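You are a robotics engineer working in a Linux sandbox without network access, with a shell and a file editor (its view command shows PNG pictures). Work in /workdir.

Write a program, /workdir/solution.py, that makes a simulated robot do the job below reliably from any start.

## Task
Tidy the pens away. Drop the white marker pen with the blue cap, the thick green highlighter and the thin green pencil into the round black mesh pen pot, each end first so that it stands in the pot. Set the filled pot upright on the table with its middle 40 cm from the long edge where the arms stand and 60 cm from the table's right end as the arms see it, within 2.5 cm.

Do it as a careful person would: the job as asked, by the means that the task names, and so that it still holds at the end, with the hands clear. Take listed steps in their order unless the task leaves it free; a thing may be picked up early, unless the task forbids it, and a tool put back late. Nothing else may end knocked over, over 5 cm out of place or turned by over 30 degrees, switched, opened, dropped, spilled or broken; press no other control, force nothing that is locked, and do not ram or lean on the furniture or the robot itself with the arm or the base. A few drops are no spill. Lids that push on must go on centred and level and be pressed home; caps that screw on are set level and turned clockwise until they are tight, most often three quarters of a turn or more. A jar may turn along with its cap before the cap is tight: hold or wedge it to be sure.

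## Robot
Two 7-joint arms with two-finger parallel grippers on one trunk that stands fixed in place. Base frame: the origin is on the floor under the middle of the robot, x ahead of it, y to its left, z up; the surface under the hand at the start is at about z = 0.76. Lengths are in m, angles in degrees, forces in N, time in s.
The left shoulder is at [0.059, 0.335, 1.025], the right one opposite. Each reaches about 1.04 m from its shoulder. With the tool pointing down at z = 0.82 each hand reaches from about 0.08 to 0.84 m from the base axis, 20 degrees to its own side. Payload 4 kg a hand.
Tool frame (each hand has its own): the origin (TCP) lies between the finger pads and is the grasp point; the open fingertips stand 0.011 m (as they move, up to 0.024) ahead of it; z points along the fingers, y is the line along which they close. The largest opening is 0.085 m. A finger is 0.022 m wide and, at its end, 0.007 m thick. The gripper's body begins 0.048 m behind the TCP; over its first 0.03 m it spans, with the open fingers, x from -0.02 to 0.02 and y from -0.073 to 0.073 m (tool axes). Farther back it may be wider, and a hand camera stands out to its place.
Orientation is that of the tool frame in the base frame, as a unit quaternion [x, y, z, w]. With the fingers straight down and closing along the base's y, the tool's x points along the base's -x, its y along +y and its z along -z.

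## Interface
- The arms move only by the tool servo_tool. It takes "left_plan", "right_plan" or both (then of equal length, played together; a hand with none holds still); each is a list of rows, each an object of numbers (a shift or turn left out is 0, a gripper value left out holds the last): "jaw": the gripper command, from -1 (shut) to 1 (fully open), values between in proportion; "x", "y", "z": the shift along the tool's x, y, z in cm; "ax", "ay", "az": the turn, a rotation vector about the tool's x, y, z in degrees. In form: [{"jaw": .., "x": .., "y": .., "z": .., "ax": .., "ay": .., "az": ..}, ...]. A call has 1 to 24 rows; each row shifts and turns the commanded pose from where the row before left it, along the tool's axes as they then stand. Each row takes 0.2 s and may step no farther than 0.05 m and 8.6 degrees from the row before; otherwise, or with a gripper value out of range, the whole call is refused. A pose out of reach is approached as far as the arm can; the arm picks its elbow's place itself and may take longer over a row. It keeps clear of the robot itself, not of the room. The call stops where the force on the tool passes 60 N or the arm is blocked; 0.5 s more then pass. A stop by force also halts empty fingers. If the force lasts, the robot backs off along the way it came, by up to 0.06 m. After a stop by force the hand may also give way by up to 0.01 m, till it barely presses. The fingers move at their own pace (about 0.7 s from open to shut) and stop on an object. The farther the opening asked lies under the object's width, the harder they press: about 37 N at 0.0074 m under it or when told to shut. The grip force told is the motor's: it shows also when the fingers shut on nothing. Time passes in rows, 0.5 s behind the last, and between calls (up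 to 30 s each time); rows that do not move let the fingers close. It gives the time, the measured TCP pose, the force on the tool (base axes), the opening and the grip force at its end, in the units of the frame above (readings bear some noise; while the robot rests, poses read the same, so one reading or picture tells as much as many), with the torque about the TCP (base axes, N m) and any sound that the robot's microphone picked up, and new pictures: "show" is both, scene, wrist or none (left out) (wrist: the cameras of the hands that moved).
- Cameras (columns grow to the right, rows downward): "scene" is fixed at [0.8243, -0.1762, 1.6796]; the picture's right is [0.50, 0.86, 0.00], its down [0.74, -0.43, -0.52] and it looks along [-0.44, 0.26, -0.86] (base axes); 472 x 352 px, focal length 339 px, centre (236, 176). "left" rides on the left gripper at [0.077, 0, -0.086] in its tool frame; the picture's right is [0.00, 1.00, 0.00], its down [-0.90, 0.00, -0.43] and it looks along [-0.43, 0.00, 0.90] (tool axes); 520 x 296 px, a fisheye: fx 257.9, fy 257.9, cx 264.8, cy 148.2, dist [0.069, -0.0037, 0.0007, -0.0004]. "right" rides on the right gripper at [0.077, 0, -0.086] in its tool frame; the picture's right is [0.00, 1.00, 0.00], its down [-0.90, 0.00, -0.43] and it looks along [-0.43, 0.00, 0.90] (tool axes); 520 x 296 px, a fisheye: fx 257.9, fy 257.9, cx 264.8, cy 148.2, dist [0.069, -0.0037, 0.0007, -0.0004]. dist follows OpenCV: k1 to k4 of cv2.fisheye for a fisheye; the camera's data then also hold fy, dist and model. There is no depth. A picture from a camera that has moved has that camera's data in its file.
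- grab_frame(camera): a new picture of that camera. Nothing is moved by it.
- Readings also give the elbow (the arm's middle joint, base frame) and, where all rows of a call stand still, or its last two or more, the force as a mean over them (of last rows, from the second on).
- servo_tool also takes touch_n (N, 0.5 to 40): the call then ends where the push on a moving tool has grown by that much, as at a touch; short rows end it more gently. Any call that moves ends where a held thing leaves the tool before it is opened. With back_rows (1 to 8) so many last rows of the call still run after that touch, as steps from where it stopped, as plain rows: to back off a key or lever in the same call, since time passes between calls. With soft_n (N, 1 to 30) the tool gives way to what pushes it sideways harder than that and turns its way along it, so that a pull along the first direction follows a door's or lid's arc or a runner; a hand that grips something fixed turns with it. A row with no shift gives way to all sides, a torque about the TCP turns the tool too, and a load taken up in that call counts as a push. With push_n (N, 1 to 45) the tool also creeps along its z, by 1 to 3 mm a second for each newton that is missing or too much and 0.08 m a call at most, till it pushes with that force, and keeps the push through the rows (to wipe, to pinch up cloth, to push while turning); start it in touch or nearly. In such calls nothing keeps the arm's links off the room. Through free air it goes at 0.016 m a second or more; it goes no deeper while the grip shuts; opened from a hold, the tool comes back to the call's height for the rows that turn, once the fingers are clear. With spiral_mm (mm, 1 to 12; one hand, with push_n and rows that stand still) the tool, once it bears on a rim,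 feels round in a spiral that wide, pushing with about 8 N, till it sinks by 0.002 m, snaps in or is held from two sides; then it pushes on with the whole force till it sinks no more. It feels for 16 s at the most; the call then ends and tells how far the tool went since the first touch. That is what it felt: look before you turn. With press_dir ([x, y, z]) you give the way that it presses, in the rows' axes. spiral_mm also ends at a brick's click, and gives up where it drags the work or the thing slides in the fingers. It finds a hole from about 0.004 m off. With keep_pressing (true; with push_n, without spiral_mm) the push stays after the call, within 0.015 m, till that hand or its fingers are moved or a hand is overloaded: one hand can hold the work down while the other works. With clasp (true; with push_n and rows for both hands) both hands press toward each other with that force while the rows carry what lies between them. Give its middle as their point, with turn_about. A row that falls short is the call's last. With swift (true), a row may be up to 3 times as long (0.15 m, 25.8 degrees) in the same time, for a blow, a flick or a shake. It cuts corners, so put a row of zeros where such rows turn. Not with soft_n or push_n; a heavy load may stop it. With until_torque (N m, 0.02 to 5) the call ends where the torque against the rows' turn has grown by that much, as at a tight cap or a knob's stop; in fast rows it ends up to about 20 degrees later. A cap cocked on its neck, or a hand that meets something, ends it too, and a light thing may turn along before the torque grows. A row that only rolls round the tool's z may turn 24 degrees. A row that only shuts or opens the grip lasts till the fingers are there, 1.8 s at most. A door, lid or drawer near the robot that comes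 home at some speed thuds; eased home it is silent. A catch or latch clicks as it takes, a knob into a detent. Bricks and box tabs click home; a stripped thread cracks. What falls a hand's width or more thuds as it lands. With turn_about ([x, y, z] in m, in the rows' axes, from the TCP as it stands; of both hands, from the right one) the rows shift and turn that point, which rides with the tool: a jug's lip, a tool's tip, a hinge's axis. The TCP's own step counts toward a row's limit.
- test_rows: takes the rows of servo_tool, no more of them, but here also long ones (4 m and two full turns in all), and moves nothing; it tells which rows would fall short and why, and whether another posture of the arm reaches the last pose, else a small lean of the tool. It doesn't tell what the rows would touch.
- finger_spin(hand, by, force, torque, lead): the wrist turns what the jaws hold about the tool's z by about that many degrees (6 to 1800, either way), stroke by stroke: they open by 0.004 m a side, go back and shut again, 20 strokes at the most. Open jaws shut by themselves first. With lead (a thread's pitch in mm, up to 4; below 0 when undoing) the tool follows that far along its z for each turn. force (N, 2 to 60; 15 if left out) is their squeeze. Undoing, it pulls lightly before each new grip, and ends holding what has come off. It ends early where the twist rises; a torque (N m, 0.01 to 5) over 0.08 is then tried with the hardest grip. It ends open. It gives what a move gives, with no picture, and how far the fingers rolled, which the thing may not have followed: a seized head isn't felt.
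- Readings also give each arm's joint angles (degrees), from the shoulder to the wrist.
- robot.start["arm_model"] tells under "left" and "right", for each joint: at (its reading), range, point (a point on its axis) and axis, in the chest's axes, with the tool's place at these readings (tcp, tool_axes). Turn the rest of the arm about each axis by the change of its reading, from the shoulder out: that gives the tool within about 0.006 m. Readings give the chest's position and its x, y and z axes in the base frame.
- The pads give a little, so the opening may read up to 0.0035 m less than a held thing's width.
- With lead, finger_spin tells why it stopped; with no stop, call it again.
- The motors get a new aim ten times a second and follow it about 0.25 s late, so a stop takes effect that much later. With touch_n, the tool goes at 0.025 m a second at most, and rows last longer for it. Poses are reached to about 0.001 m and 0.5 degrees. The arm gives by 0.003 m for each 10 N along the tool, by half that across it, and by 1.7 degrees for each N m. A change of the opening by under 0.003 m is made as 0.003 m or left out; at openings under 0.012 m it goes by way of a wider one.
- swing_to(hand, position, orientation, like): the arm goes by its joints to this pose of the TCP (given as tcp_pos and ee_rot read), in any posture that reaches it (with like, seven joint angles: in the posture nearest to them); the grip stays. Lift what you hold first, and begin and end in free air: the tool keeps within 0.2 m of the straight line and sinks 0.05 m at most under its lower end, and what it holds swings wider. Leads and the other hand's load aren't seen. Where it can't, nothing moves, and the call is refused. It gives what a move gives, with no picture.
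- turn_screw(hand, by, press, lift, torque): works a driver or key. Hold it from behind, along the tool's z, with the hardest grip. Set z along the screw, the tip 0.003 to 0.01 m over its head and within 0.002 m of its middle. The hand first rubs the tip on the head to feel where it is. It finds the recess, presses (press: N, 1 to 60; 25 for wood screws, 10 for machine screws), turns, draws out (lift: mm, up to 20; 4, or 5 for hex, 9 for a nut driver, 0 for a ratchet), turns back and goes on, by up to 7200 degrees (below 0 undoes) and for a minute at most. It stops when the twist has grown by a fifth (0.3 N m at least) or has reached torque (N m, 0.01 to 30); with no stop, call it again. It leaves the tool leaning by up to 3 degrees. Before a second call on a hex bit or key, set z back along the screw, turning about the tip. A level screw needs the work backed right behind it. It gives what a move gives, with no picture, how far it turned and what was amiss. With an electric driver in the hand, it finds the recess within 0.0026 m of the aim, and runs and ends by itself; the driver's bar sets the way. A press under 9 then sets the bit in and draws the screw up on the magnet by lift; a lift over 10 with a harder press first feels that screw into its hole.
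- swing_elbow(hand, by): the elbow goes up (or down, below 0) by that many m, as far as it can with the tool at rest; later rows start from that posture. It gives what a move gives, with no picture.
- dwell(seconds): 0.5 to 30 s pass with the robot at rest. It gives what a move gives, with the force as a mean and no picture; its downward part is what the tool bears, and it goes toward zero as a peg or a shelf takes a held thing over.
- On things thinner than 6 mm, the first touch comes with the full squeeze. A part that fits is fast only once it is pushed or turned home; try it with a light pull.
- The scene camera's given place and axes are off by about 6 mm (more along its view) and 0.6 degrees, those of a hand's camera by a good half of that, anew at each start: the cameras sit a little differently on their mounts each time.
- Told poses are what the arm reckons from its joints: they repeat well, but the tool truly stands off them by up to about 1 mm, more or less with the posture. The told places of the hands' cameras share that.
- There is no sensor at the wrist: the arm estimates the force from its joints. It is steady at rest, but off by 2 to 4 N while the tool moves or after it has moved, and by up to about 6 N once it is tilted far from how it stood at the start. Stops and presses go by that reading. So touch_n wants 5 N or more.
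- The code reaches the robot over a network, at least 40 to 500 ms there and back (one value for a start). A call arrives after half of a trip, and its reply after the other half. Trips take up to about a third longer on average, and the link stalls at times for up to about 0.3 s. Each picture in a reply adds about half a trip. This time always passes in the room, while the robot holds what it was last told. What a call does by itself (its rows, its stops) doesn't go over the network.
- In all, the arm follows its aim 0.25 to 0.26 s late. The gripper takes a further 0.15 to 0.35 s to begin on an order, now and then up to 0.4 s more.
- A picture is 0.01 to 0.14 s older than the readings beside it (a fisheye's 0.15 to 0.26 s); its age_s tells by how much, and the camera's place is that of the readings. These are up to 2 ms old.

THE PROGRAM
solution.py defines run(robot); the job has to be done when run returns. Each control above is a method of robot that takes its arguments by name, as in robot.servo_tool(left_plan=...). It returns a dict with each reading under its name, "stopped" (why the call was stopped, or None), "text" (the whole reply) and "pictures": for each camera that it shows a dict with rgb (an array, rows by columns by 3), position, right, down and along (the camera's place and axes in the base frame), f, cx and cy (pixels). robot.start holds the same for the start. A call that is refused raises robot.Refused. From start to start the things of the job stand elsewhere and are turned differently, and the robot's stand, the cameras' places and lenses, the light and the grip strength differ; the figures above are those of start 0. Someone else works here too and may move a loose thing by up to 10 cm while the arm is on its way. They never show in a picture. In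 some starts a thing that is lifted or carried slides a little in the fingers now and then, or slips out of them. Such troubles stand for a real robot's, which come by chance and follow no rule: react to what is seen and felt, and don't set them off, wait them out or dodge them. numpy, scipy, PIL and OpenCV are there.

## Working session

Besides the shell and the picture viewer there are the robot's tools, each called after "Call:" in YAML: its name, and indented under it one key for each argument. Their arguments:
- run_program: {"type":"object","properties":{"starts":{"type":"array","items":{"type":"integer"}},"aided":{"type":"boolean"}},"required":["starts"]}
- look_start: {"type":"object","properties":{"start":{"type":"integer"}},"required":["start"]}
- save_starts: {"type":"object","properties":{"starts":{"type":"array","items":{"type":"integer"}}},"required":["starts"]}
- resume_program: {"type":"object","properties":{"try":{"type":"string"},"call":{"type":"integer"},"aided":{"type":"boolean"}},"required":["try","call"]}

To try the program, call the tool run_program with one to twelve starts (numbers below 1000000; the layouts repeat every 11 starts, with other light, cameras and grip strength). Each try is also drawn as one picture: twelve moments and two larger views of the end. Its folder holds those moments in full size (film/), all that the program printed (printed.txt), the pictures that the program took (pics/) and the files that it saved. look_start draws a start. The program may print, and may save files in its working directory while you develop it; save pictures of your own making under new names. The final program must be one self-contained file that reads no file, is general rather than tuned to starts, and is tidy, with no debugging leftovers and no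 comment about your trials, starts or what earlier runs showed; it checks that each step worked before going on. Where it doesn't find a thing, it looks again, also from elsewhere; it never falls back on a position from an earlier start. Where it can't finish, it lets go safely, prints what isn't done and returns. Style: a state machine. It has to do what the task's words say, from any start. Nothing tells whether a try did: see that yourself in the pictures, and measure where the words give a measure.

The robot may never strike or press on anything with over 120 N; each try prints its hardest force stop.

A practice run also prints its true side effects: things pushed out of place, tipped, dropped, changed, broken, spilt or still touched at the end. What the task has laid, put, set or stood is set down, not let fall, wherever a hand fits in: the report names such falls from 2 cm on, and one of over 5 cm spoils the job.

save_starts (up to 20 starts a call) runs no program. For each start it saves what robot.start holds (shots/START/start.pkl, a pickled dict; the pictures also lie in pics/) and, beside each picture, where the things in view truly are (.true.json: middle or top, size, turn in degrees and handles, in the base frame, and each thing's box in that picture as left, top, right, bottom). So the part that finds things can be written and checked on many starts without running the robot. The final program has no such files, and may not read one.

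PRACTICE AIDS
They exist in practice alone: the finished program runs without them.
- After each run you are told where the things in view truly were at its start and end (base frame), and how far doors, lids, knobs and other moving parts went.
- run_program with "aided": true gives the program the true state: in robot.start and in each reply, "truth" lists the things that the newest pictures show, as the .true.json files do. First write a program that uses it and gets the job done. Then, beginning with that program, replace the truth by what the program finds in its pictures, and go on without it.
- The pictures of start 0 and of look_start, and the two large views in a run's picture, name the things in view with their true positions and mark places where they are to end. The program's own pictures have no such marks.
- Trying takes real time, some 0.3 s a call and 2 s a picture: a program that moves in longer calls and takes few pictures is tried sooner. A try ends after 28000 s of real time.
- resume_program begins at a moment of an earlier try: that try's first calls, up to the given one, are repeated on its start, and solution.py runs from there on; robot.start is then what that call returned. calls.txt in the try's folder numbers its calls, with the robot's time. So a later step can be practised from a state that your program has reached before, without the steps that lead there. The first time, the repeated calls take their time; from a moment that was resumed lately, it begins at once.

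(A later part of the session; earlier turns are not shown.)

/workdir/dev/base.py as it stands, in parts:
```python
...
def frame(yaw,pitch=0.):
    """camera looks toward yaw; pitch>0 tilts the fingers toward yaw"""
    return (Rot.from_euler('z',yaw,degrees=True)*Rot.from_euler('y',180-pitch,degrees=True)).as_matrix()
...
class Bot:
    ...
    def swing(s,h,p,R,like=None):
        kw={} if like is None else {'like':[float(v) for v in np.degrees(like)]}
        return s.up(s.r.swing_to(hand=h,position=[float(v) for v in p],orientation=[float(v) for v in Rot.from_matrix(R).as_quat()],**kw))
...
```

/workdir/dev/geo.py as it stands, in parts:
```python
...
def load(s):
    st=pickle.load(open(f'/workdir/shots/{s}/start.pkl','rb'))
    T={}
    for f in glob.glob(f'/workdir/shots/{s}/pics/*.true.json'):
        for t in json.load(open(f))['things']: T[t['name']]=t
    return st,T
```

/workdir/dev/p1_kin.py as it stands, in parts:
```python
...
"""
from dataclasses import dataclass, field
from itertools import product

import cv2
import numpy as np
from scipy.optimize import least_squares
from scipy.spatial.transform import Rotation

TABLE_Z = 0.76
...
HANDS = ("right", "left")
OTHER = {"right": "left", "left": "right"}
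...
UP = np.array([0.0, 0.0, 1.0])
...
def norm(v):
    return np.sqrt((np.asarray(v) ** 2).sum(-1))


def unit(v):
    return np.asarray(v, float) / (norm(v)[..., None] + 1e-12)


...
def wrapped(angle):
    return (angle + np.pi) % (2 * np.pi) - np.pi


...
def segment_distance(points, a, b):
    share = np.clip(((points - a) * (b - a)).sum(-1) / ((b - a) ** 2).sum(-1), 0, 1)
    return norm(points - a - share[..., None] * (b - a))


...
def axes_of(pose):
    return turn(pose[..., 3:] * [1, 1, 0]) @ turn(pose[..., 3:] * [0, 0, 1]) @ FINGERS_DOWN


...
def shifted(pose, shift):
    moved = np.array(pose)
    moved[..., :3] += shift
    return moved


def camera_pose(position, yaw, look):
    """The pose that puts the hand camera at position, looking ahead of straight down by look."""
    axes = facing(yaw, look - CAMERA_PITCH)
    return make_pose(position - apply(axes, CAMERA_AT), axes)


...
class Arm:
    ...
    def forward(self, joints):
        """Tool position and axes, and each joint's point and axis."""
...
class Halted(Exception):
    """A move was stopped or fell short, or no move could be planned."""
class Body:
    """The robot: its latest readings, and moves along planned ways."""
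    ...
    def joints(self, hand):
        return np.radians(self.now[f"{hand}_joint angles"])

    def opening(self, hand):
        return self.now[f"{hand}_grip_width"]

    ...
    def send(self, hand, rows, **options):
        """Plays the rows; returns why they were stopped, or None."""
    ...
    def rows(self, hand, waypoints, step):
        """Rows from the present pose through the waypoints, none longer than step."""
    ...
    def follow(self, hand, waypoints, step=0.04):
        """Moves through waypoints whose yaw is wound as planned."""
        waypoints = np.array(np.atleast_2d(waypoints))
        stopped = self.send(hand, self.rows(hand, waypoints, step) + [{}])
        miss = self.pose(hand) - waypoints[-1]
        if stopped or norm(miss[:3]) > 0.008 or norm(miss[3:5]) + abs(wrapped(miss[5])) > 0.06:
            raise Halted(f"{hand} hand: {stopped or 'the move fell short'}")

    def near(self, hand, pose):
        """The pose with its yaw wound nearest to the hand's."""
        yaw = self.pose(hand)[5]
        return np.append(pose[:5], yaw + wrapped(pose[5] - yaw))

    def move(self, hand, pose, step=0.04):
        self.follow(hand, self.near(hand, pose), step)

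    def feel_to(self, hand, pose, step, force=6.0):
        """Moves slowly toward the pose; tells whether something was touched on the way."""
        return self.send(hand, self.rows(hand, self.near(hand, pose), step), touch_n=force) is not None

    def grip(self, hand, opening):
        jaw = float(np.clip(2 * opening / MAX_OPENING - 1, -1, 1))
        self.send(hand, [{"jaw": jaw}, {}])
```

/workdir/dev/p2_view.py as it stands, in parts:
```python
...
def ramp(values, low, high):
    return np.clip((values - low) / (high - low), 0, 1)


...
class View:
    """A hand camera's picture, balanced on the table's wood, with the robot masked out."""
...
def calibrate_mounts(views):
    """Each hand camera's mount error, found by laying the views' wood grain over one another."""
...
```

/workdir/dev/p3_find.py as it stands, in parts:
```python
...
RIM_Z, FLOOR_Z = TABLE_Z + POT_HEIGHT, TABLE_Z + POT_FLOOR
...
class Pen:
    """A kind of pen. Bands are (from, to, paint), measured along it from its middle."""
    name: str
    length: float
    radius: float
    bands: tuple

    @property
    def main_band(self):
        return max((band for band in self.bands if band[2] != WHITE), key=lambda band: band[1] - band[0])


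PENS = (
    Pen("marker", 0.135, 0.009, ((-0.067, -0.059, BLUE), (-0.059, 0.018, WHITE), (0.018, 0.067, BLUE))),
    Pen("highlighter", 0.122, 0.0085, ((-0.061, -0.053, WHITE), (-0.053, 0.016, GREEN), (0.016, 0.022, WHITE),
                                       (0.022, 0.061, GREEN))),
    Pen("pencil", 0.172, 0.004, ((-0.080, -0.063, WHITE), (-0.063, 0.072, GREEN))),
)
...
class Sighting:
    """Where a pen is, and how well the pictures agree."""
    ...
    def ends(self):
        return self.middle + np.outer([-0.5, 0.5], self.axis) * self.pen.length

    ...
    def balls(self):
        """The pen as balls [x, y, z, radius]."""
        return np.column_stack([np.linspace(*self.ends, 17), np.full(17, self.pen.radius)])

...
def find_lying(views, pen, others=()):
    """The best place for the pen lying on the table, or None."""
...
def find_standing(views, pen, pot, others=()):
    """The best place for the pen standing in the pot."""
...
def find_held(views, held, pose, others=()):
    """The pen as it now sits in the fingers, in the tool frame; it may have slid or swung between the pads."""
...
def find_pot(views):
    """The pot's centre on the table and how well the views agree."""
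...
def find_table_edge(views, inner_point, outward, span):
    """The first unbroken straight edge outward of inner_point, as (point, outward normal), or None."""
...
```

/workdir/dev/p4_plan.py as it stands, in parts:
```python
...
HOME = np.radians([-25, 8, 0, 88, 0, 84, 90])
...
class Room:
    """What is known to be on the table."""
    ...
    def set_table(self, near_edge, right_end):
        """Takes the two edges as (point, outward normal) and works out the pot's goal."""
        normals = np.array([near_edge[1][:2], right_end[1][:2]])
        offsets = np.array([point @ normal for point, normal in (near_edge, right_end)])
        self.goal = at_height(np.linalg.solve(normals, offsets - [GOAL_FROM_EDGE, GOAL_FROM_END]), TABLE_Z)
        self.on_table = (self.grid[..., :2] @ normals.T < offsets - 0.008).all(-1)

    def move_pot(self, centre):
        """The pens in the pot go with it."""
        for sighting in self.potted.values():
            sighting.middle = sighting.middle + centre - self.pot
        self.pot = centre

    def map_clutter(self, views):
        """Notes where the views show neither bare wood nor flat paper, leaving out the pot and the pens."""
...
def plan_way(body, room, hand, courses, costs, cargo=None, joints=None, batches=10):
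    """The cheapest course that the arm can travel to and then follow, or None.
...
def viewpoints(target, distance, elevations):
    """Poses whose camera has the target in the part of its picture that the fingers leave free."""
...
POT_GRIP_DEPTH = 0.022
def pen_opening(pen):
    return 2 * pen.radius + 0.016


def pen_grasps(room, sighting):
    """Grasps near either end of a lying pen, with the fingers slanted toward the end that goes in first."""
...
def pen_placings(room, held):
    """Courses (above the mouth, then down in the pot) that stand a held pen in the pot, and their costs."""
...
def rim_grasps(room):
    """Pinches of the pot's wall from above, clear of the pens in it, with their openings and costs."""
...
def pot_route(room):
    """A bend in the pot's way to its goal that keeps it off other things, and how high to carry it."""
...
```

```bash
cd /workdir/dev && cat p4_plan.py logger.py off.py e2.py show.py
```

```text
# ---------------------------------------------------------------- the room, and ways through it

HOME = np.radians([-25, 8, 0, 88, 0, 84, 90])
CLUTTER_HEIGHT = 0.055
MAP_STEP = 0.005


class Room:
    """What is known to be on the table."""

    def __init__(self):
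        self.pot = None
        self.goal = None
        self.loose = {}
        self.potted = {}
        self.grid = table_grid(SEARCH_X, SEARCH_Y, MAP_STEP)
        self.on_table = np.ones(self.grid.shape[:2], bool)
        self.cluttered = np.zeros(self.grid.shape[:2], bool)
        self.clutter_distance = np.ones(self.grid.shape[:2])

    def set_table(self, near_edge, right_end):
        """Takes the two edges as (point, outward normal) and works out the pot's goal."""
        normals = np.array([near_edge[1][:2], right_end[1][:2]])
        offsets = np.array([point @ normal for point, normal in (near_edge, right_end)])
        self.goal = at_height(np.linalg.solve(normals, offsets - [GOAL_FROM_EDGE, GOAL_FROM_END]), TABLE_Z)
        self.on_table = (self.grid[..., :2] @ normals.T < offsets - 0.008).all(-1)

    def move_pot(self, centre):
        """The pens in the pot go with it."""
        for sighting in self.potted.values():
            sighting.middle = sighting.middle + centre - self.pot
        self.pot = centre

    def map_clutter(self, views):
        """Notes where the views show neither bare wood nor flat paper, leaving out the pot and the pens."""
        balls = [sighting.balls + [0, 0, 0, 0.004] for sighting in (*self.loose.values(), *self.potted.values())]
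        balls.append([[*self.pot[:2], z, POT_RADIUS + 0.008] for z in np.linspace(TABLE_Z, RIM_Z, 6)])
        balls = np.vstack(balls)
        behind = balls[:, :3], balls[:, 3]
        bare, seen = False, False
        for view in views:
            wood = np.where(norm(self.grid - view.place) < 0.6, view.sample("wood", self.grid, behind), np.nan)
            white = (view.sample("paint", self.grid)[..., WHITE] > 0.5).astype(np.uint8)
            paper = cv2.dilate(cv2.erode(white, np.ones((9, 9))), np.ones((13, 13))) > 0
            bare, seen = bare | (wood > 0.4) | paper, seen | np.isfinite(wood)
        self.cluttered = np.where(seen, ~bare, self.cluttered) & self.on_table
        solid = cv2.morphologyEx(self.cluttered.astype(np.uint8), cv2.MORPH_OPEN, np.ones((2, 2), np.uint8))
        self.clutter_distance = MAP_STEP * cv2.distanceTransform(1 - solid, cv2.DIST_L2, 5)

    def clutter_gap(self, centres, radii):
        """Free space between balls and the other things on the table."""
        cell = np.rint((centres[..., :2] - self.grid[0, 0, :2]) / MAP_STEP).astype(int)
        cell = np.clip(cell, 0, np.array(self.cluttered.shape) - 1)
        above = np.maximum(0, centres[..., 2] - TABLE_Z - CLUTTER_HEIGHT)
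        return np.hypot(self.clutter_distance[cell[..., 0], cell[..., 1]], above) - radii

    def pot_gap(self, centres, radii):
        if self.pot is None:
            return np.ones(centres.shape[:-1])
        beside = norm(centres[..., :2] - self.pot[:2]) - (POT_RADIUS + POT_INNER) / 2
        return np.hypot(beside, np.maximum(0, centres[..., 2] - RIM_Z)) - radii - (POT_RADIUS - POT_INNER) / 2

    def pens_gap(self, centres, radii, but=None):
        gap = np.ones(centres.shape[:-1])
        for pen, sighting in {**self.loose, **self.potted}.items():
            if pen != but:
                gap = np.minimum(gap, segment_distance(centres, *sighting.ends) - radii - pen.radius)
        return gap

    def travel_gap(self, centres, radii):
        above = centres[..., 2] - radii - TABLE_Z - CLUTTER_HEIGHT
        return np.minimum(above, np.minimum(self.pot_gap(centres, radii), self.pens_gap(centres, radii)))


def blend(waypoints, counts):
    """Poses along straight legs between waypoints, so many for each leg."""
    legs = [waypoints[:, k, None] + np.arange(1, count + 1)[:, None] / count * np.diff(waypoints[:, k:k + 2], axis=1)
            for k, count in enumerate(counts)]
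    return np.concatenate(legs, 1)


def frame_gap(centres, radii):
    """Free space between balls and the robot's fixed parts: the pole and the two shoulders."""
    posts = [([0, 0, 0.7], [0, 0, 2.0], 0.04)] + [([0.06, y, 0.7], [0.06, y, 1.03], 0.06) for y in (-0.33, 0.33)]
    gaps = [segment_distance(centres, np.array(low), np.array(high)) - radius for low, high, radius in posts]
    return np.min(gaps, 0) - radii


def strain(arm, poses):
    """A quick measure of how awkward poses are for the arm with its elbow up; infinite out of reach."""
    shoulder, elbow, wrist = arm.points[[1, 3, 5]]
    upper, fore = norm(elbow - shoulder), norm(wrist - elbow)
    fingers = axes_of(poses)[..., 2]
    span = poses[..., :3] - norm(arm.tcp - wrist) * fingers - shoulder
    reach, out = norm(span), unit(span)
    sag = np.arccos(np.clip((reach ** 2 + fore ** 2 - upper ** 2) / (2 * reach * fore), -1, 1))[..., None]
    forearm = np.cos(sag) * out - np.sin(sag) * unit(UP - out[..., 2:] * out)
    bend = np.degrees(np.arccos(np.clip((forearm * fingers).sum(-1), -1, 1)))
    cost = ramp(reach, 0.64, 0.73) + ramp(-reach, -0.38, -0.27) + ramp(bend, 90, 120) + ramp(-bend, -35, -10)
    return np.where((reach > upper + fore - 0.004) | (reach < 0.26) | (bend > 128), np.inf, cost)


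@dataclass
class Way:
    """A planned motion: travel through free air, then the rest of the chosen course."""
    hand: str
    index: int
    travel: np.ndarray
    course: np.ndarray
    joints: np.ndarray
    cost: float


def plan_way(body, room, hand, courses, costs, cargo=None, joints=None, batches=10):
    """The cheapest course that the arm can travel to and then follow, or None.

    Courses are rows of poses. The hand and its cargo (balls in the tool frame) keep off the room on the
    way to a course's first pose; the whole arm keeps off the robot throughout.
    """
    arm = body.arms[hand]
    start = body.pose(hand) if joints is None else make_pose(*arm.forward(joints)[:2])
    joints = body.joints(hand) if joints is None else joints
    balls = hand_balls(body.opening(hand))
    balls = balls if cargo is None else np.vstack([balls, cargo])
    other_centres, other_radii = body.balls(OTHER[hand])
    costs = costs + strain(arm, courses).max(1)
    order = np.argsort(costs)[:np.isfinite(costs).sum()]
    needed = min(0.008, room.travel_gap(place_balls(balls, start[:3], axes_of(start)), balls[:, 3]).min() - 0.002)
    for batch in range(batches):
        picked, order = order[:24 * (batch + 1):batch + 1], order[24 * (batch + 1):]
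        if not len(picked):
            break
        index, long_way, rise = combinations(picked, [0, 1], [0.0, 0.10])
        course = courses[index]
        yaws = np.unwrap(np.column_stack([np.full(len(course), start[5]), course[..., 5]]), axis=1)
        course[..., 5] = yaws[:, 1:] - (2 * np.pi * long_way * np.sign(yaws[:, 1] - start[5]))[:, None]
        vias = [shifted(start + share * (course[:, 0] - start), rise[:, None] * UP) for share in (0.15, 0.85)]
        waypoints = np.concatenate([np.stack([np.broadcast_to(start, vias[0].shape), *vias], 1), course], 1)
        poses = blend(waypoints, [4, 14, 4] + [5] * (course.shape[1] - 1))
        postures, miss = arm.track(joints, poses)
        centres = place_balls(balls, poses[..., :3], axes_of(poses))
        links = arm.link_centres(postures)
        room_gap = room.travel_gap(centres[:, :22], balls[:, 3]).min((1, 2))
        own_gap = np.minimum(frame_gap(centres, balls[:, 3]).min((1, 2)),
                             frame_gap(links[:, :, 2:], Arm.LINK_RADIUS).min((1, 2)))
        for points, radii in ((centres[:, :, ::2], balls[::2, 3]), (links, np.full(7, Arm.LINK_RADIUS))):
            apart = norm(points[..., None, :] - other_centres[::2]) - radii[:, None] - other_radii[::2]
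            own_gap = np.minimum(own_gap, apart.min((1, 2, 3)) - 0.015)
        slack = arm.slack(postures).min(1)
        fine = ((miss < 0.003) & (slack > min(0.05, arm.slack(joints) - 0.01)) & (room_gap > needed) & (own_gap > 0.01)
                & (links[:, :, 3:, 2].min((1, 2)) > TABLE_Z + 0.19))
        total = (costs[index] + 0.06 * np.abs(np.diff(postures, axis=1)).sum((1, 2)) + 2 * rise
                 + ramp(-slack, -0.35, 0) + ramp(-own_gap, -0.05, 0) + 0.5 * ramp(-room_gap, -0.025, 0))
        if fine.any():
            best = np.flatnonzero(fine)[total[fine].argmin()]
            return Way(hand, index[best], waypoints[best, 1:4], course[best], postures[best, -1], total[best])
    return None


def viewpoints(target, distance, elevations):
    """Poses whose camera has the target in the part of its picture that the fingers leave free."""
    azimuth, elevation, roll = combinations(np.radians(np.arange(0, 360, 20)), np.radians(elevations),
                                            np.radians(np.arange(0, 360, 30)))
    sight = facing(azimuth, np.pi / 2 - elevation)
    axes = sight @ turn(roll[:, None] * UP) @ turn([0, CAMERA_PITCH - np.radians(8), 0])
    places = target - distance * sight[..., 2]
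    poses = make_pose(places - apply(axes, CAMERA_AT), axes)
    upright = norm(poses[:, 3:5]) < np.radians(65)
    return poses[upright], places[upright]


# ---------------------------------------------------------------- grasps and placings

HOLD_FROM_FOOT = {"marker": 0.114, "highlighter": 0.108, "pencil": 0.114}
POT_GRIP_DEPTH = 0.022


def pen_opening(pen):
    return 2 * pen.radius + 0.016


def pen_grasps(room, sighting):
    """Grasps near either end of a lying pen, with the fingers slanted toward the end that goes in first."""
    pen = sighting.pen
    end, slant, short = combinations([-1, 1], np.radians([40, 32, 22, 10]), [0.0, 0.015])
    footward = end[:, None] * sighting.axis
    hold = sighting.middle + footward * (pen.length / 2 - HOLD_FROM_FOOT[pen.name] + short[:, None])
    axes = facing(np.arctan2(-footward[:, 1], -footward[:, 0]), -slant)
    lowest_corner = hold - (pen.radius - 0.001) * UP
    poses = make_pose(lowest_corner - apply(axes, [-HALF_PAD, 0, FINGERTIP]), axes)
    balls = hand_balls(pen_opening(pen))
    centres = place_balls(balls, poses[:, None, :3] + np.outer([0, 0.02, 0.04, 0.07], UP), axes[:, None])
    pot_gap = room.pot_gap(centres, balls[:, 3]).min((1, 2))
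    pens_gap = room.pens_gap(centres, balls[:, 3], but=pen).min((1, 2))
    clutter = room.clutter_gap(centres[:, 0], balls[:, 3])
    costs = (1.5 * np.abs(slant - np.radians(36)) + 40 * short + 2 * ramp(-pot_gap, -0.02, 0)
             + 3 * ramp(-pens_gap, -0.008, 0.008) + 3 * ramp(-clutter[:, :FINGER_BALLS].min(1), -0.008, 0.008)
             + 2 * ramp(-clutter[:, FINGER_BALLS:].min(1), -0.01, 0.03))
    return poses, np.where(pot_gap > 0.002, costs, np.inf)


def lane_gap(room, pen, foot, mouth):
    """Free space round a pen that is lowered along the line from mouth to foot."""
    wall = POT_INNER - pen.radius - np.maximum(norm(foot[..., :2] - room.pot[:2]), norm(mouth[..., :2] - room.pot[:2]))
    line = foot[..., None, :] + np.linspace(0.05, 2, 30)[:, None] * (mouth - foot)[..., None, :]
    return np.minimum(wall, room.pens_gap(line, pen.radius).min(-1))


def foot_in_hand(held):
    """The end of a held pen that stands out from the fingers, and the direction to it, in the tool frame."""
    footward = held.axis * np.sign((held.middle - PAD_MIDDLE) @ held.axis)
    return held.middle + footward * held.pen.length / 2, footward


def pen_placings(room, held):
    """Courses (above the mouth, then down in the pot) that stand a held pen in the pot, and their costs."""
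    pen = held.pen
    side, foot_out, mouth_out = combinations(np.radians(np.arange(0, 360, 15)), [-0.008, 0.002, 0.009, 0.015, 0.021, 0.026],
                                             [0.008, 0.015, 0.021, 0.026])
    foot = at_height(room.pot + foot_out[:, None] * level(side), FLOOR_Z)
    mouth = at_height(room.pot + mouth_out[:, None] * level(side), RIM_Z)
    gap = lane_gap(room, pen, foot, mouth)
    lane_costs = (3 * ramp(-gap, -0.007, 0.003) - 60 * np.minimum(gap, 0) + 40 * np.abs(foot_out - 0.012)
                  + 40 * np.abs(mouth_out - 0.022) + (mouth_out < foot_out))
    lane, heading, drop = combinations(np.argsort(lane_costs)[:48], np.radians(np.arange(0, 360, 15)), [0.002, 0.009, 0.018])
    rising = unit(mouth - foot)[lane]
    tip, footward = foot_in_hand(held)

    def triad(first, second):
        third = unit(np.cross(first, second))
        return np.stack([first, np.cross(third, first), third], -1)

    axes = triad(-rising, level(heading)) @ triad(footward, np.cross(footward, [0, -1, 0])).T
    low = make_pose(foot[lane] + drop[:, None] * rising - apply(axes, tip), axes)
    high = shifted(low, (RIM_Z + 0.018 - FLOOR_Z - drop[:, None]) * rising / rising[:, 2:])
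    balls = hand_balls(2 * pen.radius + 0.008)
    centres = place_balls(balls, low[:, None, :3] + np.array([0, 0.02, 0.04])[:, None] * rising[:, None], axes[:, None])
    hand_gap = np.minimum(room.pot_gap(centres, balls[:, 3]), room.pens_gap(centres, balls[:, 3])).min((1, 2))
    lowest = (centres[:, 0, :, 2] - balls[:, 3]).min(1) - TABLE_Z
    costs = lane_costs[lane] + 30 * drop + 2 * ramp(-hand_gap, -0.008, 0.002) + norm(low[:, 3:5]) + ramp(-lowest, -0.08, -0.05)
    return np.stack([high, low], 1), np.where((hand_gap > 0) & (lowest > 0.04), costs, np.inf), gap[lane]


def rim_grasps(room):
    """Pinches of the pot's wall from above, clear of the pens in it, with their openings and costs."""
    side, flip, slant, opening = combinations(np.radians(np.arange(0, 360, 10)), [-1, 1], np.radians([-30, -15, 0, 15, 30]),
                                              [0.018, 0.013])
    axes = facing(side + flip * np.pi / 2, slant)
    wall = at_height(room.pot + (POT_RADIUS - 0.002) * level(side), RIM_Z - POT_GRIP_DEPTH)
    poses = make_pose(wall - FINGERTIP * axes[..., 2], axes)
    gap = np.zeros(len(poses))
    for width in np.unique(opening):
        balls, these = hand_balls(width), opening == width
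        centres = place_balls(balls, poses[these, None, :3] + np.outer(np.arange(0, 0.1, 0.012), UP), axes[these, None])
        gap[these] = room.pens_gap(centres, balls[:, 3]).min((1, 2))
    return poses, opening, 1.2 * np.abs(slant) + 0.5 * (opening < 0.015) + 3 * ramp(-gap, -0.012, 0) - 300 * np.minimum(gap, 0)


def pot_route(room):
    """A bend in the pot's way to its goal that keeps it off other things, and how high to carry it."""
    bends = np.vstack([(room.pot + room.goal) / 2, table_grid((0.3, 0.8), (-0.45, 0.35), 0.02).reshape(-1, 3)])
    share = np.linspace(0, 1, 25)[:, None]
    line = np.concatenate([end + share * (bends[:, None] - end) for end in (room.pot, room.goal)], 1)
    gaps = room.clutter_gap(line, POT_RADIUS)
    from_ends = np.minimum(norm(line - room.pot), norm(line - room.goal))
    wanted = np.minimum(0.02, min(gaps[0, 0], gaps[0, 25]) - 0.004 + 0.2 * from_ends)
    lengths = np.where((gaps >= wanted).all(1), norm(bends - room.pot) + norm(bends - room.goal) - 1e-6 * (np.arange(len(bends)) == 0), np.inf)
    if np.isfinite(lengths.min()):
        return bends[lengths.argmin()], 0.012
    return bends[0], 0.042


import pickle as _pk
class _Logger:
    def __init__(s, robot):
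        s._r = robot; s.start = robot.start; s.Refused = robot.Refused; s.log = []; s.st = dict(robot.start); s.tag = ''
        s.truth = {t['name']: t for t in robot.start.get('truth') or []}
    def __getattr__(s, name):
        def call(**kw):
            r = getattr(s._r, name)(**kw)
            s.st.update({k: v for k, v in r.items() if k not in ('pictures', 'truth')})
            for t in r.get('truth') or []: s.truth[t['name']] = t
            if r.get('stopped'): print('   [stopped %.1f]' % s.st['t'], r['stopped'][:200])
            for c, p in (r.get('pictures') or {}).items():
                s.log.append(dict(tag='%s %s %.0f' % (s.tag, c[0], s.st['t']), cam=c, pic=p, truth={t['name']: t for t in r.get('truth') or []},
                                  st={k: v for k, v in s.st.items() if k not in ('pictures', 'truth', 'text')}))
            return r
        return call
_run = run
def run(robot):
    lg = _Logger(robot)
    try: _run(lg)
    finally: _pk.dump(lg.log, open('log.pkl', 'wb'))
import glob,pickle,time,os,sys
for _f in sorted(glob.glob('/workdir/dev/p[0-9]_*.py')): exec(compile(open(_f).read(),_f,'exec'))
np.set_printoptions(precision=1,suppress=True,linewidth=170)
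class R_: pass
def body_of(e):
    r=R_();r.start=e['st'];return Body(r)
def mkview(e,mount=np.zeros(6)):
    b=body_of(e);bs=[b.balls(h) for h in HANDS]
    return View(e['pic'],e['cam'],(np.vstack([x[0] for x in bs]),np.concatenate([x[1] for x in bs])),mount)
def loadrun(d):
    L=pickle.load(open(d+'/log.pkl','rb'));T={}
    for e in L[:8]: T.update(e['truth'])
    return L,T
SURV=sorted(glob.glob('/workdir/runs/00[56]_*'))
def calviews(d):
    L,T=loadrun(d);f=d+'/mounts.pkl'
    if not os.path.exists(f): pickle.dump(calibrate_mounts([mkview(e) for e in L[:8]]),open(f,'wb'))
    m=pickle.load(open(f,'rb'));return [mkview(e,m[e['cam']]) for e in L if e['cam']!='scene'],T,L
def save(im,name='o'): cv2.imwrite(f'/workdir/dev/{name}.png',(np.clip(np.nan_to_num(im),0,1)*255).astype(np.uint8)[...,::-1] if im.ndim==3 else (np.clip(np.nan_to_num(im),0,1)*255).astype(np.uint8))

HOME = np.radians([-25, 8, 0, 88, 0, 84, 90])
def way(b, hand, goal):
    s=b.pose(hand); g=b.near(hand,goal); g2=g.copy(); g2[5]-=np.sign(g[5]-s[5])*2*np.pi
    G=np.array([g,g2]); t=np.linspace(0,1,21)[None,1:,None]
    q,e=b.arms[hand].track(b.joints(hand), s+(G[:,None]-s)*t)
    sl=b.arms[hand].slack(q).min(1)-100*e
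    i=np.argmax(sl); b.follow(hand,G[i])
def home(b,hand):
    p,R,_,_=b.arms[hand].forward(HOME)
    try:
        b.now.update(b.robot.swing_to(hand=hand,position=p.tolist(),orientation=Rotation.from_matrix(R).as_quat().tolist(),like=np.degrees(HOME).tolist()))
    except b.robot.Refused as e: print('REFUSED',e)

def run(robot):
    b=Body(robot)
    for h in HANDS: home(b,h)
    V={'right':[((0.38,-0.60,1.16),-90,12),((0.50,-0.22,1.16),-90,0),((0.62,-0.12,1.12),-170,5),((0.36,-0.10,1.12),-25,15)],
       'left':[((0.45,0.36,1.16),90,0),((0.52,0.10,1.16),90,0),((0.62,0.10,1.12),170,5),((0.36,0.14,1.12),25,15)]}
    for h in HANDS:
        for c,y,l in V[h]:
            try: way(b,h,camera_pose(np.array(c),np.radians(y),np.radians(l)))
            except Halted as e: print('HALT',e)
            robot.grab_frame(camera=h)
        home(b,h)
import sys,pickle,numpy as np,cv2
L=pickle.load(open(sys.argv[1],'rb'))
idx=eval(sys.argv[2]) if len(sys.argv)>2 else range(len(L))
ncol=int(sys.argv[3]) if len(sys.argv)>3 else 3
sc=float(sys.argv[4]) if len(sys.argv)>4 else 1
ims=[]
for i in idx:
    im=np.array(L[i]['pic']['rgb']);p=np.zeros((296,520,3),np.uint8)
    if im.shape[0]>296: im=cv2.resize(im,(397,296))
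    p[:,:im.shape[1]]=im;p=cv2.resize(p,None,fx=sc,fy=sc,interpolation=cv2.INTER_CUBIC);cv2.putText(p,f"{i} {L[i]['tag']}",(3,14),0,0.5,(255,255,0),1);ims.append(p)
while len(ims)%ncol: ims.append(ims[0]*0)
cv2.imwrite('/workdir/dev/o.png',np.vstack([np.hstack(ims[i:i+ncol]) for i in range(0,len(ims),ncol)])[...,::-1])
```

```bash
cd /workdir/dev && ls ../runs | head -40 && ls ../runs/$(ls ../runs | tail -1) && python show.py ../runs/$(ls ../runs | grep '^005' | head -1)/log.pkl "range(8)" 3 1
```

```text
002_start2
003_start1
004_start1
005_start14
005_start3
006_start0
006_start1
006_start10
006_start2
006_start4
006_start5
006_start6
006_start7
006_start8
006_start9
calls.txt
film
film.png
log.pkl
mounts.pkl
pics
printed.txt
solution.py
```

View /workdir/dev/o.png

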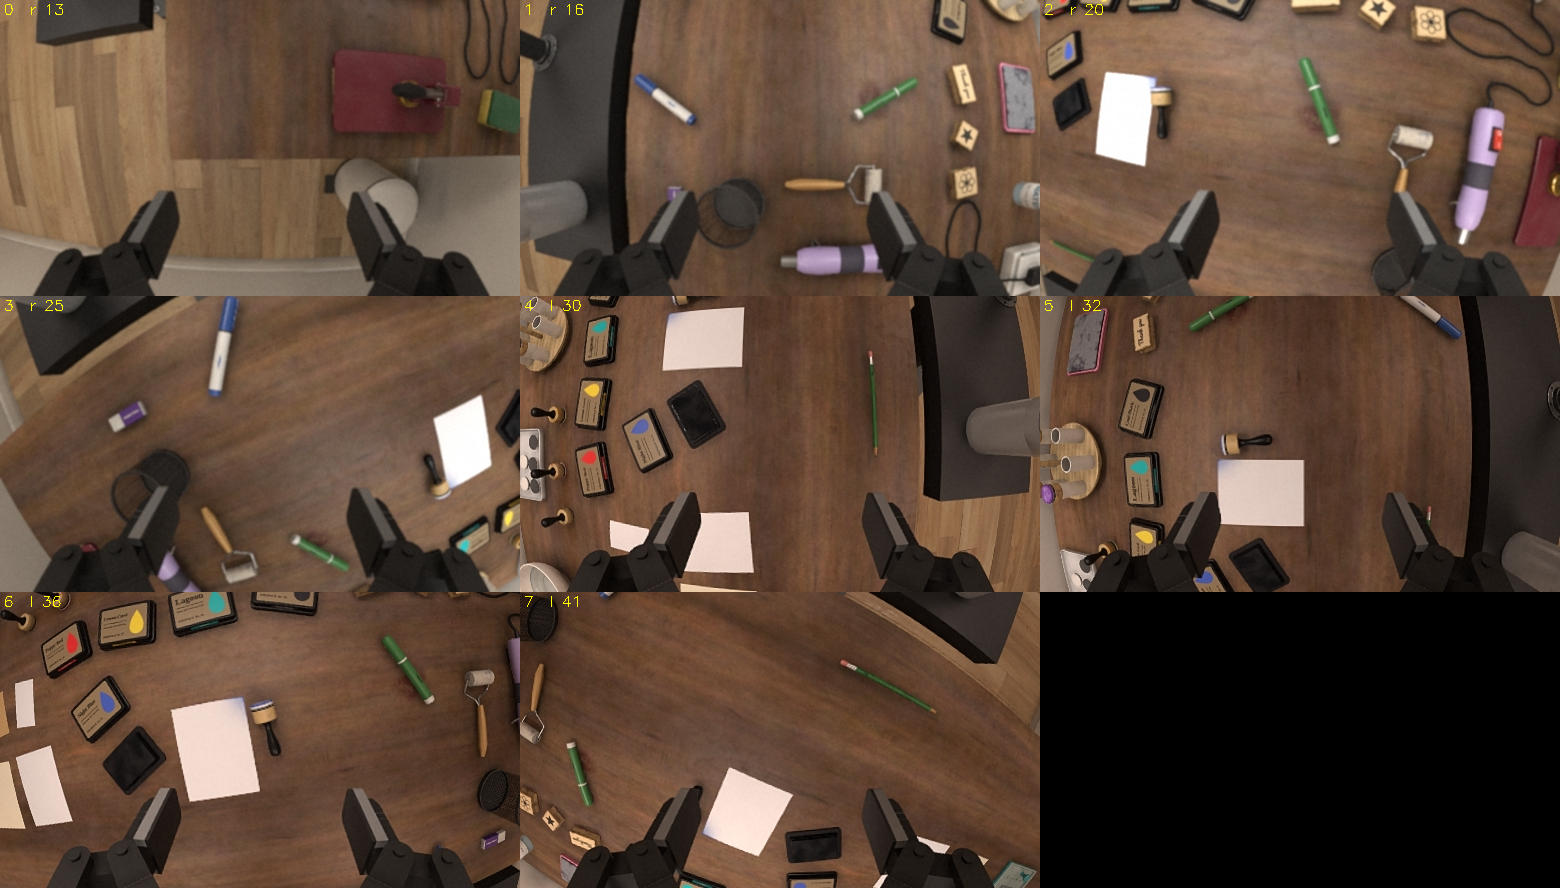

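```bash
cd /workdir/dev && cat > p5_job.py <<'EOF'


# ---------------------------------------------------------------- the job

# Camera place, yaw and look-ahead (degrees) of the pictures that cover the table.
SURVEY = {"right": (((0.38, -0.60, 1.16), -90, 12), ((0.50, -0.22, 1.16), -90, 0),
                    ((0.62, -0.12, 1.12), -170, 5), ((0.36, -0.10, 1.12), -25, 15)),
          "left": (((0.45, 0.36, 1.16), 90, 0), ((0.52, 0.10, 1.16), 90, 0),
                   ((0.62, 0.10, 1.12), 170, 5), ((0.36, 0.14, 1.12), 25, 15))}
SURVEY_SHIFTS = np.array([[0, 0, 0], [0.05, -0.04, 0.03], [-0.02, 0.05, 0.05]])
SWING_Z = TABLE_Z + 0.32
OVER_PEN, OVER_POT = 0.09, 0.11
POT_SEEN, LYING_SEEN, STANDING_SEEN, HELD_SEEN = 0.40, 0.55, 0.35, 0.40
GOAL_TOLERANCE = 0.010
MAX_VISITS = 14


def same_colour(pen, *groups):
    """The sightings of other pens that could be taken for this one."""
    return [sighting for group in groups for other, sighting in group.items()
            if other != pen and other.main_band[2] == pen.main_band[2]]


def in_hand(sighting, pose):
    """A lying pen as the fingers will hold it, in the tool frame."""
    axes = axes_of(pose)
    return Sighting(sighting.pen, (sighting.middle - pose[:3]) @ axes * [1, 0, 1], unit(sighting.axis @ axes * [1, 0, 1]))


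class Job:
    """The state machine. Each state is a method that returns the next state, or None at the end."""

    def __init__(self, robot):
        self.robot, self.body, self.room = robot, Body(robot), Room()
        self.mounts = dict.fromkeys(HANDS, np.zeros(6))
        self.visits = Counter()
        self.worker = HANDS[0]
        self.pen = None
        self.way = None
        self.held = None
        self.pen_rest = None
        self.pot_held = False

    def run(self):
        state = self.survey
        while state:
            self.visits[state.__name__] += 1
            if self.visits[state.__name__] > MAX_VISITS:
                return self.give_up(f"too many attempts at {state.__name__}")
            dbg(self, state.__name__)
            try:
                state = state()
            except (Halted, self.robot.Refused) as trouble:
                print(f"{state.__name__}: {trouble}")
                state = self.recover

    # ------------------------------------------------------------ moves and looks that the states share

    def rise(self, hand, height, step=0.04):
        pose = self.body.pose(hand)
        if pose[2] < height:
            self.body.send(hand, self.body.rows(hand, shifted(pose, (height - pose[2]) * UP), step))

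    def go_home(self, hand):
        if np.abs(self.body.joints(hand) - HOME).max() > 0.1:
            self.rise(hand, SWING_Z)
            self.body.swing(hand, HOME)

    def travel(self, hand, courses, costs, cargo=None):
        """Brings the hand to the start of the best course that it can follow."""
        way = plan_way(self.body, self.room, hand, courses, costs, cargo)
        if way is None:
            raise Halted(f"no way found for the {hand} hand")
        self.body.follow(hand, way.travel, 0.04 if cargo is None else 0.025)
        return way

    def look(self, hand):
        picture = self.robot.grab_frame(camera=hand)["pictures"][hand]
        robot_balls = [np.concatenate(parts) for parts in zip(*map(self.body.balls, HANDS))]
        return View(picture, hand, robot_balls, self.mounts[hand])

    def watch(self, hand, target, crosswise_to=None):
        """A picture of the target from a free viewpoint, if asked across another view's line of sight."""
        poses, places = viewpoints(target, 0.30, (40, 55))
        centres, radii = self.body.balls(OTHER[hand])
        clear = (segment_distance(centres, places[:, None], target) - radii).min(1)
        costs = 3 * ramp(-clear, -0.06, -0.01) + norm(poses[:, 3:5])
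        if crosswise_to is not None:
            costs += 3 * (unit((target - places)[:, :2]) @ unit(crosswise_to.axes[:2, 2])) ** 2
        self.travel(hand, poses[:, None], costs)
        return self.look(hand)

    def update_pot(self, views):
        """Finds the pot anew; tells how far it is from where it was."""
        centre, score = find_pot(views)
        dbg(self, "pot", centre, score)
        if score < POT_SEEN:
            raise Halted("the pot is not in sight")
        moved = norm(centre - self.room.pot)
        self.room.move_pot(centre)
        return moved

    def update_potted(self, views, pens, beside=()):
        """Finds how these pens stand in the pot, and drops from the list those that don't."""
        found = {}
        for pen in pens:
            sighting = find_standing(views, pen, self.room.pot, same_colour(pen, found, dict(beside)))
            dbg(self, "standing", sighting)
            if sighting.score > STANDING_SEEN:
                found[pen] = sighting
        self.room.potted = found

    def holds_pen(self):
        return -0.005 < self.body.opening(self.worker) - 2 * self.pen.radius < 0.004

    # ------------------------------------------------------------ states: finding everything

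    def survey(self):
        room, views = self.room, []
        shift = SURVEY_SHIFTS[(self.visits["survey"] - 1) % len(SURVEY_SHIFTS)]
        for hand in HANDS:
            self.go_home(hand)
        for hand in HANDS:
            for place, yaw, look in SURVEY[hand]:
                poses = camera_pose(place + shift, np.radians(yaw + np.array([0, -20, 20])), np.radians([look] * 3))
                self.travel(hand, poses[:, None], np.array([0.0, 2.0, 2.0]))
                views.append(self.look(hand))
            self.go_home(hand)
        if room.goal is None:
            self.mounts = calibrate_mounts(views)
            edges = (find_table_edge(views, np.array([0.42, -0.15, TABLE_Z]), np.pi, 0.9),
                     find_table_edge(views, np.array([0.50, -0.50, TABLE_Z]), -np.pi / 2, 0.4))
            if None in edges:
                raise Halted("the table's edges are not in sight")
            room.set_table(*edges)
        centre, score = find_pot(views)
        dbg(self, "pot", centre, score)
        if score < POT_SEEN:
            raise Halted("the pot is not in sight")
        room.move_pot(centre)
        room.loose = {}
        for pen in PENS:
            sighting = find_lying(views, pen, same_colour(pen, room.loose, room.potted))
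            dbg(self, "lying", sighting)
            if sighting and sighting.score > LYING_SEEN:
                room.loose[pen] = sighting
                room.potted.pop(pen, None)
        room.map_clutter(views)
        return self.choose_step if len(room.loose) == len(PENS) else self.inspect_pot

    def inspect_pot(self):
        """Checks from two sides where the pot is and that it holds every pen that isn't on the table."""
        room = self.room
        target = room.pot + 0.08 * UP
        first = self.watch(OTHER[self.worker], target)
        views = [first, self.watch(self.worker, target, crosswise_to=first)]
        self.update_pot(views)
        expected = [pen for pen in PENS if pen not in room.loose]
        self.update_potted(views, expected)
        room.map_clutter(views)
        return self.choose_step if len(room.potted) == len(expected) else self.survey

    def choose_step(self):
        for hand in HANDS:
            self.go_home(hand)
        self.pen = next((pen for pen in PENS if pen in self.room.loose), None)
        if self.pen:
            return self.reach_for_pen
        if norm(self.room.pot - self.room.goal) > GOAL_TOLERANCE:
            return self.reach_for_pot
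        print("Done: the three pens stand in the pot, and the pot is on its spot.")
        return None

    # ------------------------------------------------------------ states: one pen

    def reach_for_pen(self):
        """Picks the hand and the end that serve both the grasp and the placing, and goes over the pen."""
        body, room, sighting = self.body, self.room, self.room.loose[self.pen]
        grasps, costs = pen_grasps(room, sighting)
        courses = np.stack([shifted(grasps, OVER_PEN * UP), grasps, shifted(grasps, OVER_PEN * UP)], 1)
        options = []
        for hand in HANDS:
            for end in (0, 1):
                this_end = np.arange(len(costs)) // (len(costs) // 2) == end
                way = plan_way(body, room, hand, courses, np.where(this_end, costs, np.inf))
                if way:
                    held = in_hand(sighting, grasps[way.index])
                    onward = plan_way(body, room, hand, *pen_placings(room, held)[:2], held.balls, way.joints, 4)
                    options.append((way.cost + (onward.cost if onward else 20), way))
        dbg(self, "options", [(way.hand, way.index, round(way.cost, 1), round(cost, 1)) for cost, way in options])
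        if not options:
            raise Halted(f"no grasp found for the {self.pen.name}")
        self.way = min(options, key=lambda option: option[0])[1]
        self.worker = self.way.hand
        body.grip(self.worker, pen_opening(self.pen))
        body.follow(self.worker, self.way.travel)
        return self.grasp_pen

    def grasp_pen(self):
        """Comes down in stages, looking again at each, and shuts the fingers on the pen."""
        body, room, hand, pen = self.body, self.room, self.worker, self.pen
        grasp = self.way.course[1]
        for height in (0.025, 0.0):
            sighting = find_lying([self.look(hand)], pen, same_colour(pen, room.loose, room.potted))
            dbg(self, "lying", sighting)
            if sighting is None or sighting.score < LYING_SEEN:
                raise Halted(f"the {pen.name} is no longer where it was")
            room.loose[pen] = sighting
            planned, grasp = grasp, body.near(hand, pen_grasps(room, sighting)[0][self.way.index])
            if norm(grasp[:3] - planned[:3]) > 0.012 or abs(wrapped(grasp[5] - planned[5])) > 0.12:
                return self.choose_step
            body.move(hand, shifted(grasp, max(height, 0.022) * UP), 0.02)
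        body.feel_to(hand, grasp, 0.003)
        dbg(self, "down", np.round(1000 * (body.pose(hand) - grasp)[:3], 1))
        if body.pose(hand)[2] > grasp[2] + pen.radius:
            raise Halted(f"something is in the way over the {pen.name}")
        body.grip(hand, 0.0)
        dbg(self, "grip", body.opening(hand), body.now[f"{hand}_contact_force"])
        if not self.holds_pen():
            raise Halted(f"the fingers missed the {pen.name}")
        self.pen_rest = body.pose(hand)
        self.held = in_hand(room.loose.pop(pen), self.pen_rest)
        body.move(hand, shifted(self.pen_rest, OVER_PEN * UP), 0.015)
        return self.carry_pen

    def carry_pen(self):
        """Turns the pen upright on the way and hangs it over the pot."""
        self.way = self.travel(self.worker, *pen_placings(self.room, self.held)[:2], self.held.balls)
        return self.aim_pen

    def aim_pen(self):
        """Measures the held pen and the pot with both cameras, and corrects the hand until they line up."""
        body, room, hand = self.body, self.room, self.worker
        own = self.look(hand)
        views = [own, self.watch(OTHER[hand], room.pot + 0.13 * UP, crosswise_to=own)]
        pose = body.pose(hand)
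        self.held = find_held(views, self.held, pose, same_colour(self.pen, room.potted))
        dbg(self, "held", self.held.placed(pose))
        if self.held.score < HELD_SEEN or not self.holds_pen():
            raise Halted(f"the {self.pen.name} is not seen in the fingers")
        if self.update_pot(views) > 0.008:
            self.go_home(OTHER[hand])
            return self.carry_pen
        self.way = self.travel(hand, *pen_placings(room, self.held)[:2], self.held.balls)
        return self.insert_pen

    def insert_pen(self):
        body, hand = self.body, self.worker
        _, high, low = self.way.course
        body.move(hand, high, 0.015)
        self.look(OTHER[hand])
        touched = body.feel_to(hand, low, 0.005)
        dbg(self, "inserted", touched, np.round(1000 * (body.pose(hand) - body.near(hand, low))[:3], 1))
        self.look(OTHER[hand])
        if body.pose(hand)[2] > low[2] + 0.03:
            body.move(hand, self.way.course[0], 0.015)
            return self.aim_pen
        body.grip(hand, 2 * self.pen.radius + 0.010)
        pose = body.pose(hand)
        self.room.potted[self.pen], self.held = self.held.placed(pose), None
        away = shifted(pose, -0.06 * axes_of(pose)[:, 2])
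        body.follow(hand, [away, shifted(away, 0.08 * UP)], 0.015)
        return self.inspect_pot

    # ------------------------------------------------------------ states: the pot

    def reach_for_pot(self):
        body, room = self.body, self.room
        grasps, openings, costs = rim_grasps(room)
        bend, lift = pot_route(room)
        shifts = [OVER_POT * UP, 0 * UP, lift * UP, bend - room.pot + lift * UP, room.goal - room.pot + lift * UP,
                  room.goal - room.pot + OVER_POT * UP]
        courses = np.stack([shifted(grasps, shift) for shift in shifts], 1)
        ways = [way for way in (plan_way(body, room, hand, courses, costs) for hand in HANDS) if way]
        if not ways:
            raise Halted("no grasp found for the pot")
        self.way = min(ways, key=lambda way: way.cost)
        dbg(self, "rim", self.way.hand, round(costs[self.way.index], 2), round(self.way.cost, 2), bend, lift)
        self.worker, self.pot_opening = self.way.hand, openings[self.way.index]
        body.grip(self.worker, self.pot_opening)
        body.follow(self.worker, self.way.travel)
        return self.grasp_pot

    def grasp_pot(self):
        body, room, hand = self.body, self.room, self.worker
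        planned = room.pot
        if self.update_pot([self.look(hand)]) > 0.006:
            return self.inspect_pot
        grasp = shifted(self.way.course[1], room.pot - planned)
        body.move(hand, shifted(grasp, (POT_GRIP_DEPTH + 0.012) * UP), 0.015)
        if self.update_pot([self.look(hand)]) > 0.006:
            raise Halted("the pot has moved")
        if body.feel_to(hand, grasp, 0.004):
            raise Halted("something is in the way at the pot's rim")
        body.grip(hand, 0.0)
        dbg(self, "grip", body.opening(hand), body.now[f"{hand}_contact_force"])
        self.pot_held = True
        return self.carry_pot

    def carry_pot(self):
        body, hand = self.body, self.worker
        for pose in self.way.course[2:5]:
            body.move(hand, pose, 0.010)
        self.look(hand)
        self.set_pot_down()
        self.room.move_pot(self.room.goal)
        return self.inspect_pot

    def set_pot_down(self):
        body, hand = self.body, self.worker
        pose = body.pose(hand)
        body.feel_to(hand, shifted(pose, (self.way.course[1][2] - 0.004 - pose[2]) * UP), 0.002)
        dbg(self, "set", round(1000 * (body.pose(hand)[2] - self.way.course[1][2]), 1), body.now[f"{hand}_contact_force"])
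        body.grip(hand, self.pot_opening)
        self.pot_held = False
        self.rise(hand, pose[2] + OVER_POT, 0.012)

    # ------------------------------------------------------------ states: trouble

    def recover(self):
        return None

    def give_up(self, reason):
        print(reason)


def run(robot):
    Job(robot).run()
EOF
python - <<'EOF'
import re
p='/workdir/dev/p1_kin.py';s=open(p).read()
s=s.replace('''from dataclasses import dataclass, field
from itertools import product
''','''from collections import Counter
from dataclasses import dataclass
''').replace("from scipy.optimize import least_squares\n","")
s=s.replace('''    def grip(self, hand, opening):''','''    def swing(self, hand, joints):
        position, axes = self.arms[hand].forward(joints)[:2]
        reply = self.robot.swing_to(hand=hand, position=position.tolist(), like=np.degrees(joints).tolist(),
                                    orientation=Rotation.from_matrix(axes).as_quat().tolist())
        self.now.update(reply)
        if reply["stopped"]:
            raise Halted(f"{hand} hand: {reply['stopped']}")

    def grip(self, hand, opening):''')
open(p,'w').write(s)
p='/workdir/dev/p3_find.py';s=open(p).read()
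s=s.replace('''    @property
    def foot(self):
        return min(self.ends, key=lambda end: end[2])

    @property
    def head(self):
        return max(self.ends, key=lambda end: end[2])
''','''    def placed(self, pose):
        """A sighting in the tool frame, brought into the base frame."""
        axes = axes_of(pose)
        return Sighting(self.pen, pose[:3] + axes @ self.middle, axes @ self.axis, self.score)
''')
open(p,'w').write(s)
p='/workdir/dev/p4_plan.py';s=open(p).read()
s=s.replace('''"""Courses (above the mouth, then down in the pot) that stand a held pen in the pot, and their costs."""''','''"""Courses (over the pens, over the mouth, down in the pot) that stand a held pen in the pot, and their costs."""''')
s=s.replace('''    high = shifted(low, (RIM_Z + 0.018 - FLOOR_Z - drop[:, None]) * rising / rising[:, 2:])
''','''    top = max([RIM_Z] + [sighting.ends[:, 2].max() for sighting in room.potted.values()])
    hover, high = (shifted(low, (z - FLOOR_Z - drop[:, None]) * rising / rising[:, 2:]) for z in (top + 0.035, RIM_Z + 0.018))
''')
s=s.replace("return np.stack([high, low], 1), np.where","return np.stack([hover, high, low], 1), np.where")
open(p,'w').write(s)
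EOF
cat > logger.py <<'EOF'


import pickle as _pk, time as _time
_TN = {'marker': 'marker pen', 'highlighter': 'highlighter', 'pencil': 'pencil'}
def dbg(job, what, *a):
    lg = job.robot; T = getattr(lg, 'truth', {}); t = job.body.now['t']
    if not a:
        lg.tag = what; print('%.0f == %s %s' % (t, what, job.pen.name if job.pen else '')); return
    if isinstance(a[0], Sighting):
        s = a[0]; e = ''
        tt = T.get(_TN[s.pen.name])
        if tt and 'middle' in tt: e = ' err %s' % np.round(1000 * (s.middle - tt['middle'])).astype(int)
        print('   %s %s %.2f %s ax %s%s' % (what, s.pen.name, s.score, np.round(s.middle, 3), np.round(s.axis, 2), e)); return
    if what == 'pot':
        tt = T.get('pen pot'); e = ''
        if tt and 'middle' in tt: e = ' err %s' % np.round(1000 * (a[0] - tt['middle'])[:2], 1)
        print('   pot %.2f %s%s' % (a[1], np.round(a[0][:2], 3), e)); return
    print('  ', what, *a)
class _Logger:
    def __init__(s, robot):
        s._r = robot; s.start = robot.start; s.Refused = robot.Refused; s.log = []; s.st = dict(robot.start); s.tag = ''
        s.truth = {t['name']: t for t in robot.start.get('truth') or []}
    def __getattr__(s, name):
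        def call(**kw):
            r = getattr(s._r, name)(**kw)
            s.st.update({k: v for k, v in r.items() if k not in ('pictures', 'truth')})
            for t in r.get('truth') or []: s.truth[t['name']] = t
            if r.get('stopped'): print('   [stopped %.1f]' % s.st['t'], r['stopped'][:200])
            for c, p in (r.get('pictures') or {}).items():
                s.log.append(dict(tag='%s %s %.0f' % (s.tag, c[0], s.st['t']), cam=c, pic=p, truth={t['name']: t for t in r.get('truth') or []},
                                  st={k: v for k, v in s.st.items() if k not in ('pictures', 'truth', 'text')}))
            return r
        return call
_run = run
def run(robot):
    lg = _Logger(robot)
    try: _run(lg)
    finally: _pk.dump(lg.log, open('log.pkl', 'wb'))
EOF
cat > build.sh <<'EOF'
cd /workdir/dev && cat p1_kin.py p2_view.py p3_find.py p4_plan.py p5_job.py logger.py > ../solution.py && python -c "import ast;ast.parse(open('/workdir/solution.py').read())"
EOF
python - <<'EOF'
import pickle
L=pickle.load(open('/workdir/runs/005_start14/log.pkl','rb'))
for k in ('marker pen','pen pot'): print(L[1]['truth'].get(k))
EOF
```

```text
{'name': 'marker pen', 'centre': [0.297, -0.133, 0.769], 'size': [0.135, 0.02, 0.018], 'yaw': 145.0, 'tilt': 0, 'foot_top_z': [0.76, 0.778]}
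{'name': 'pen pot', 'centre': [0.426, -0.301, 0.809], 'size': [0.08, 0.08, 0.098], 'yaw': 111.0, 'tilt': 0, 'foot_top_z': [0.76, 0.858]}
```

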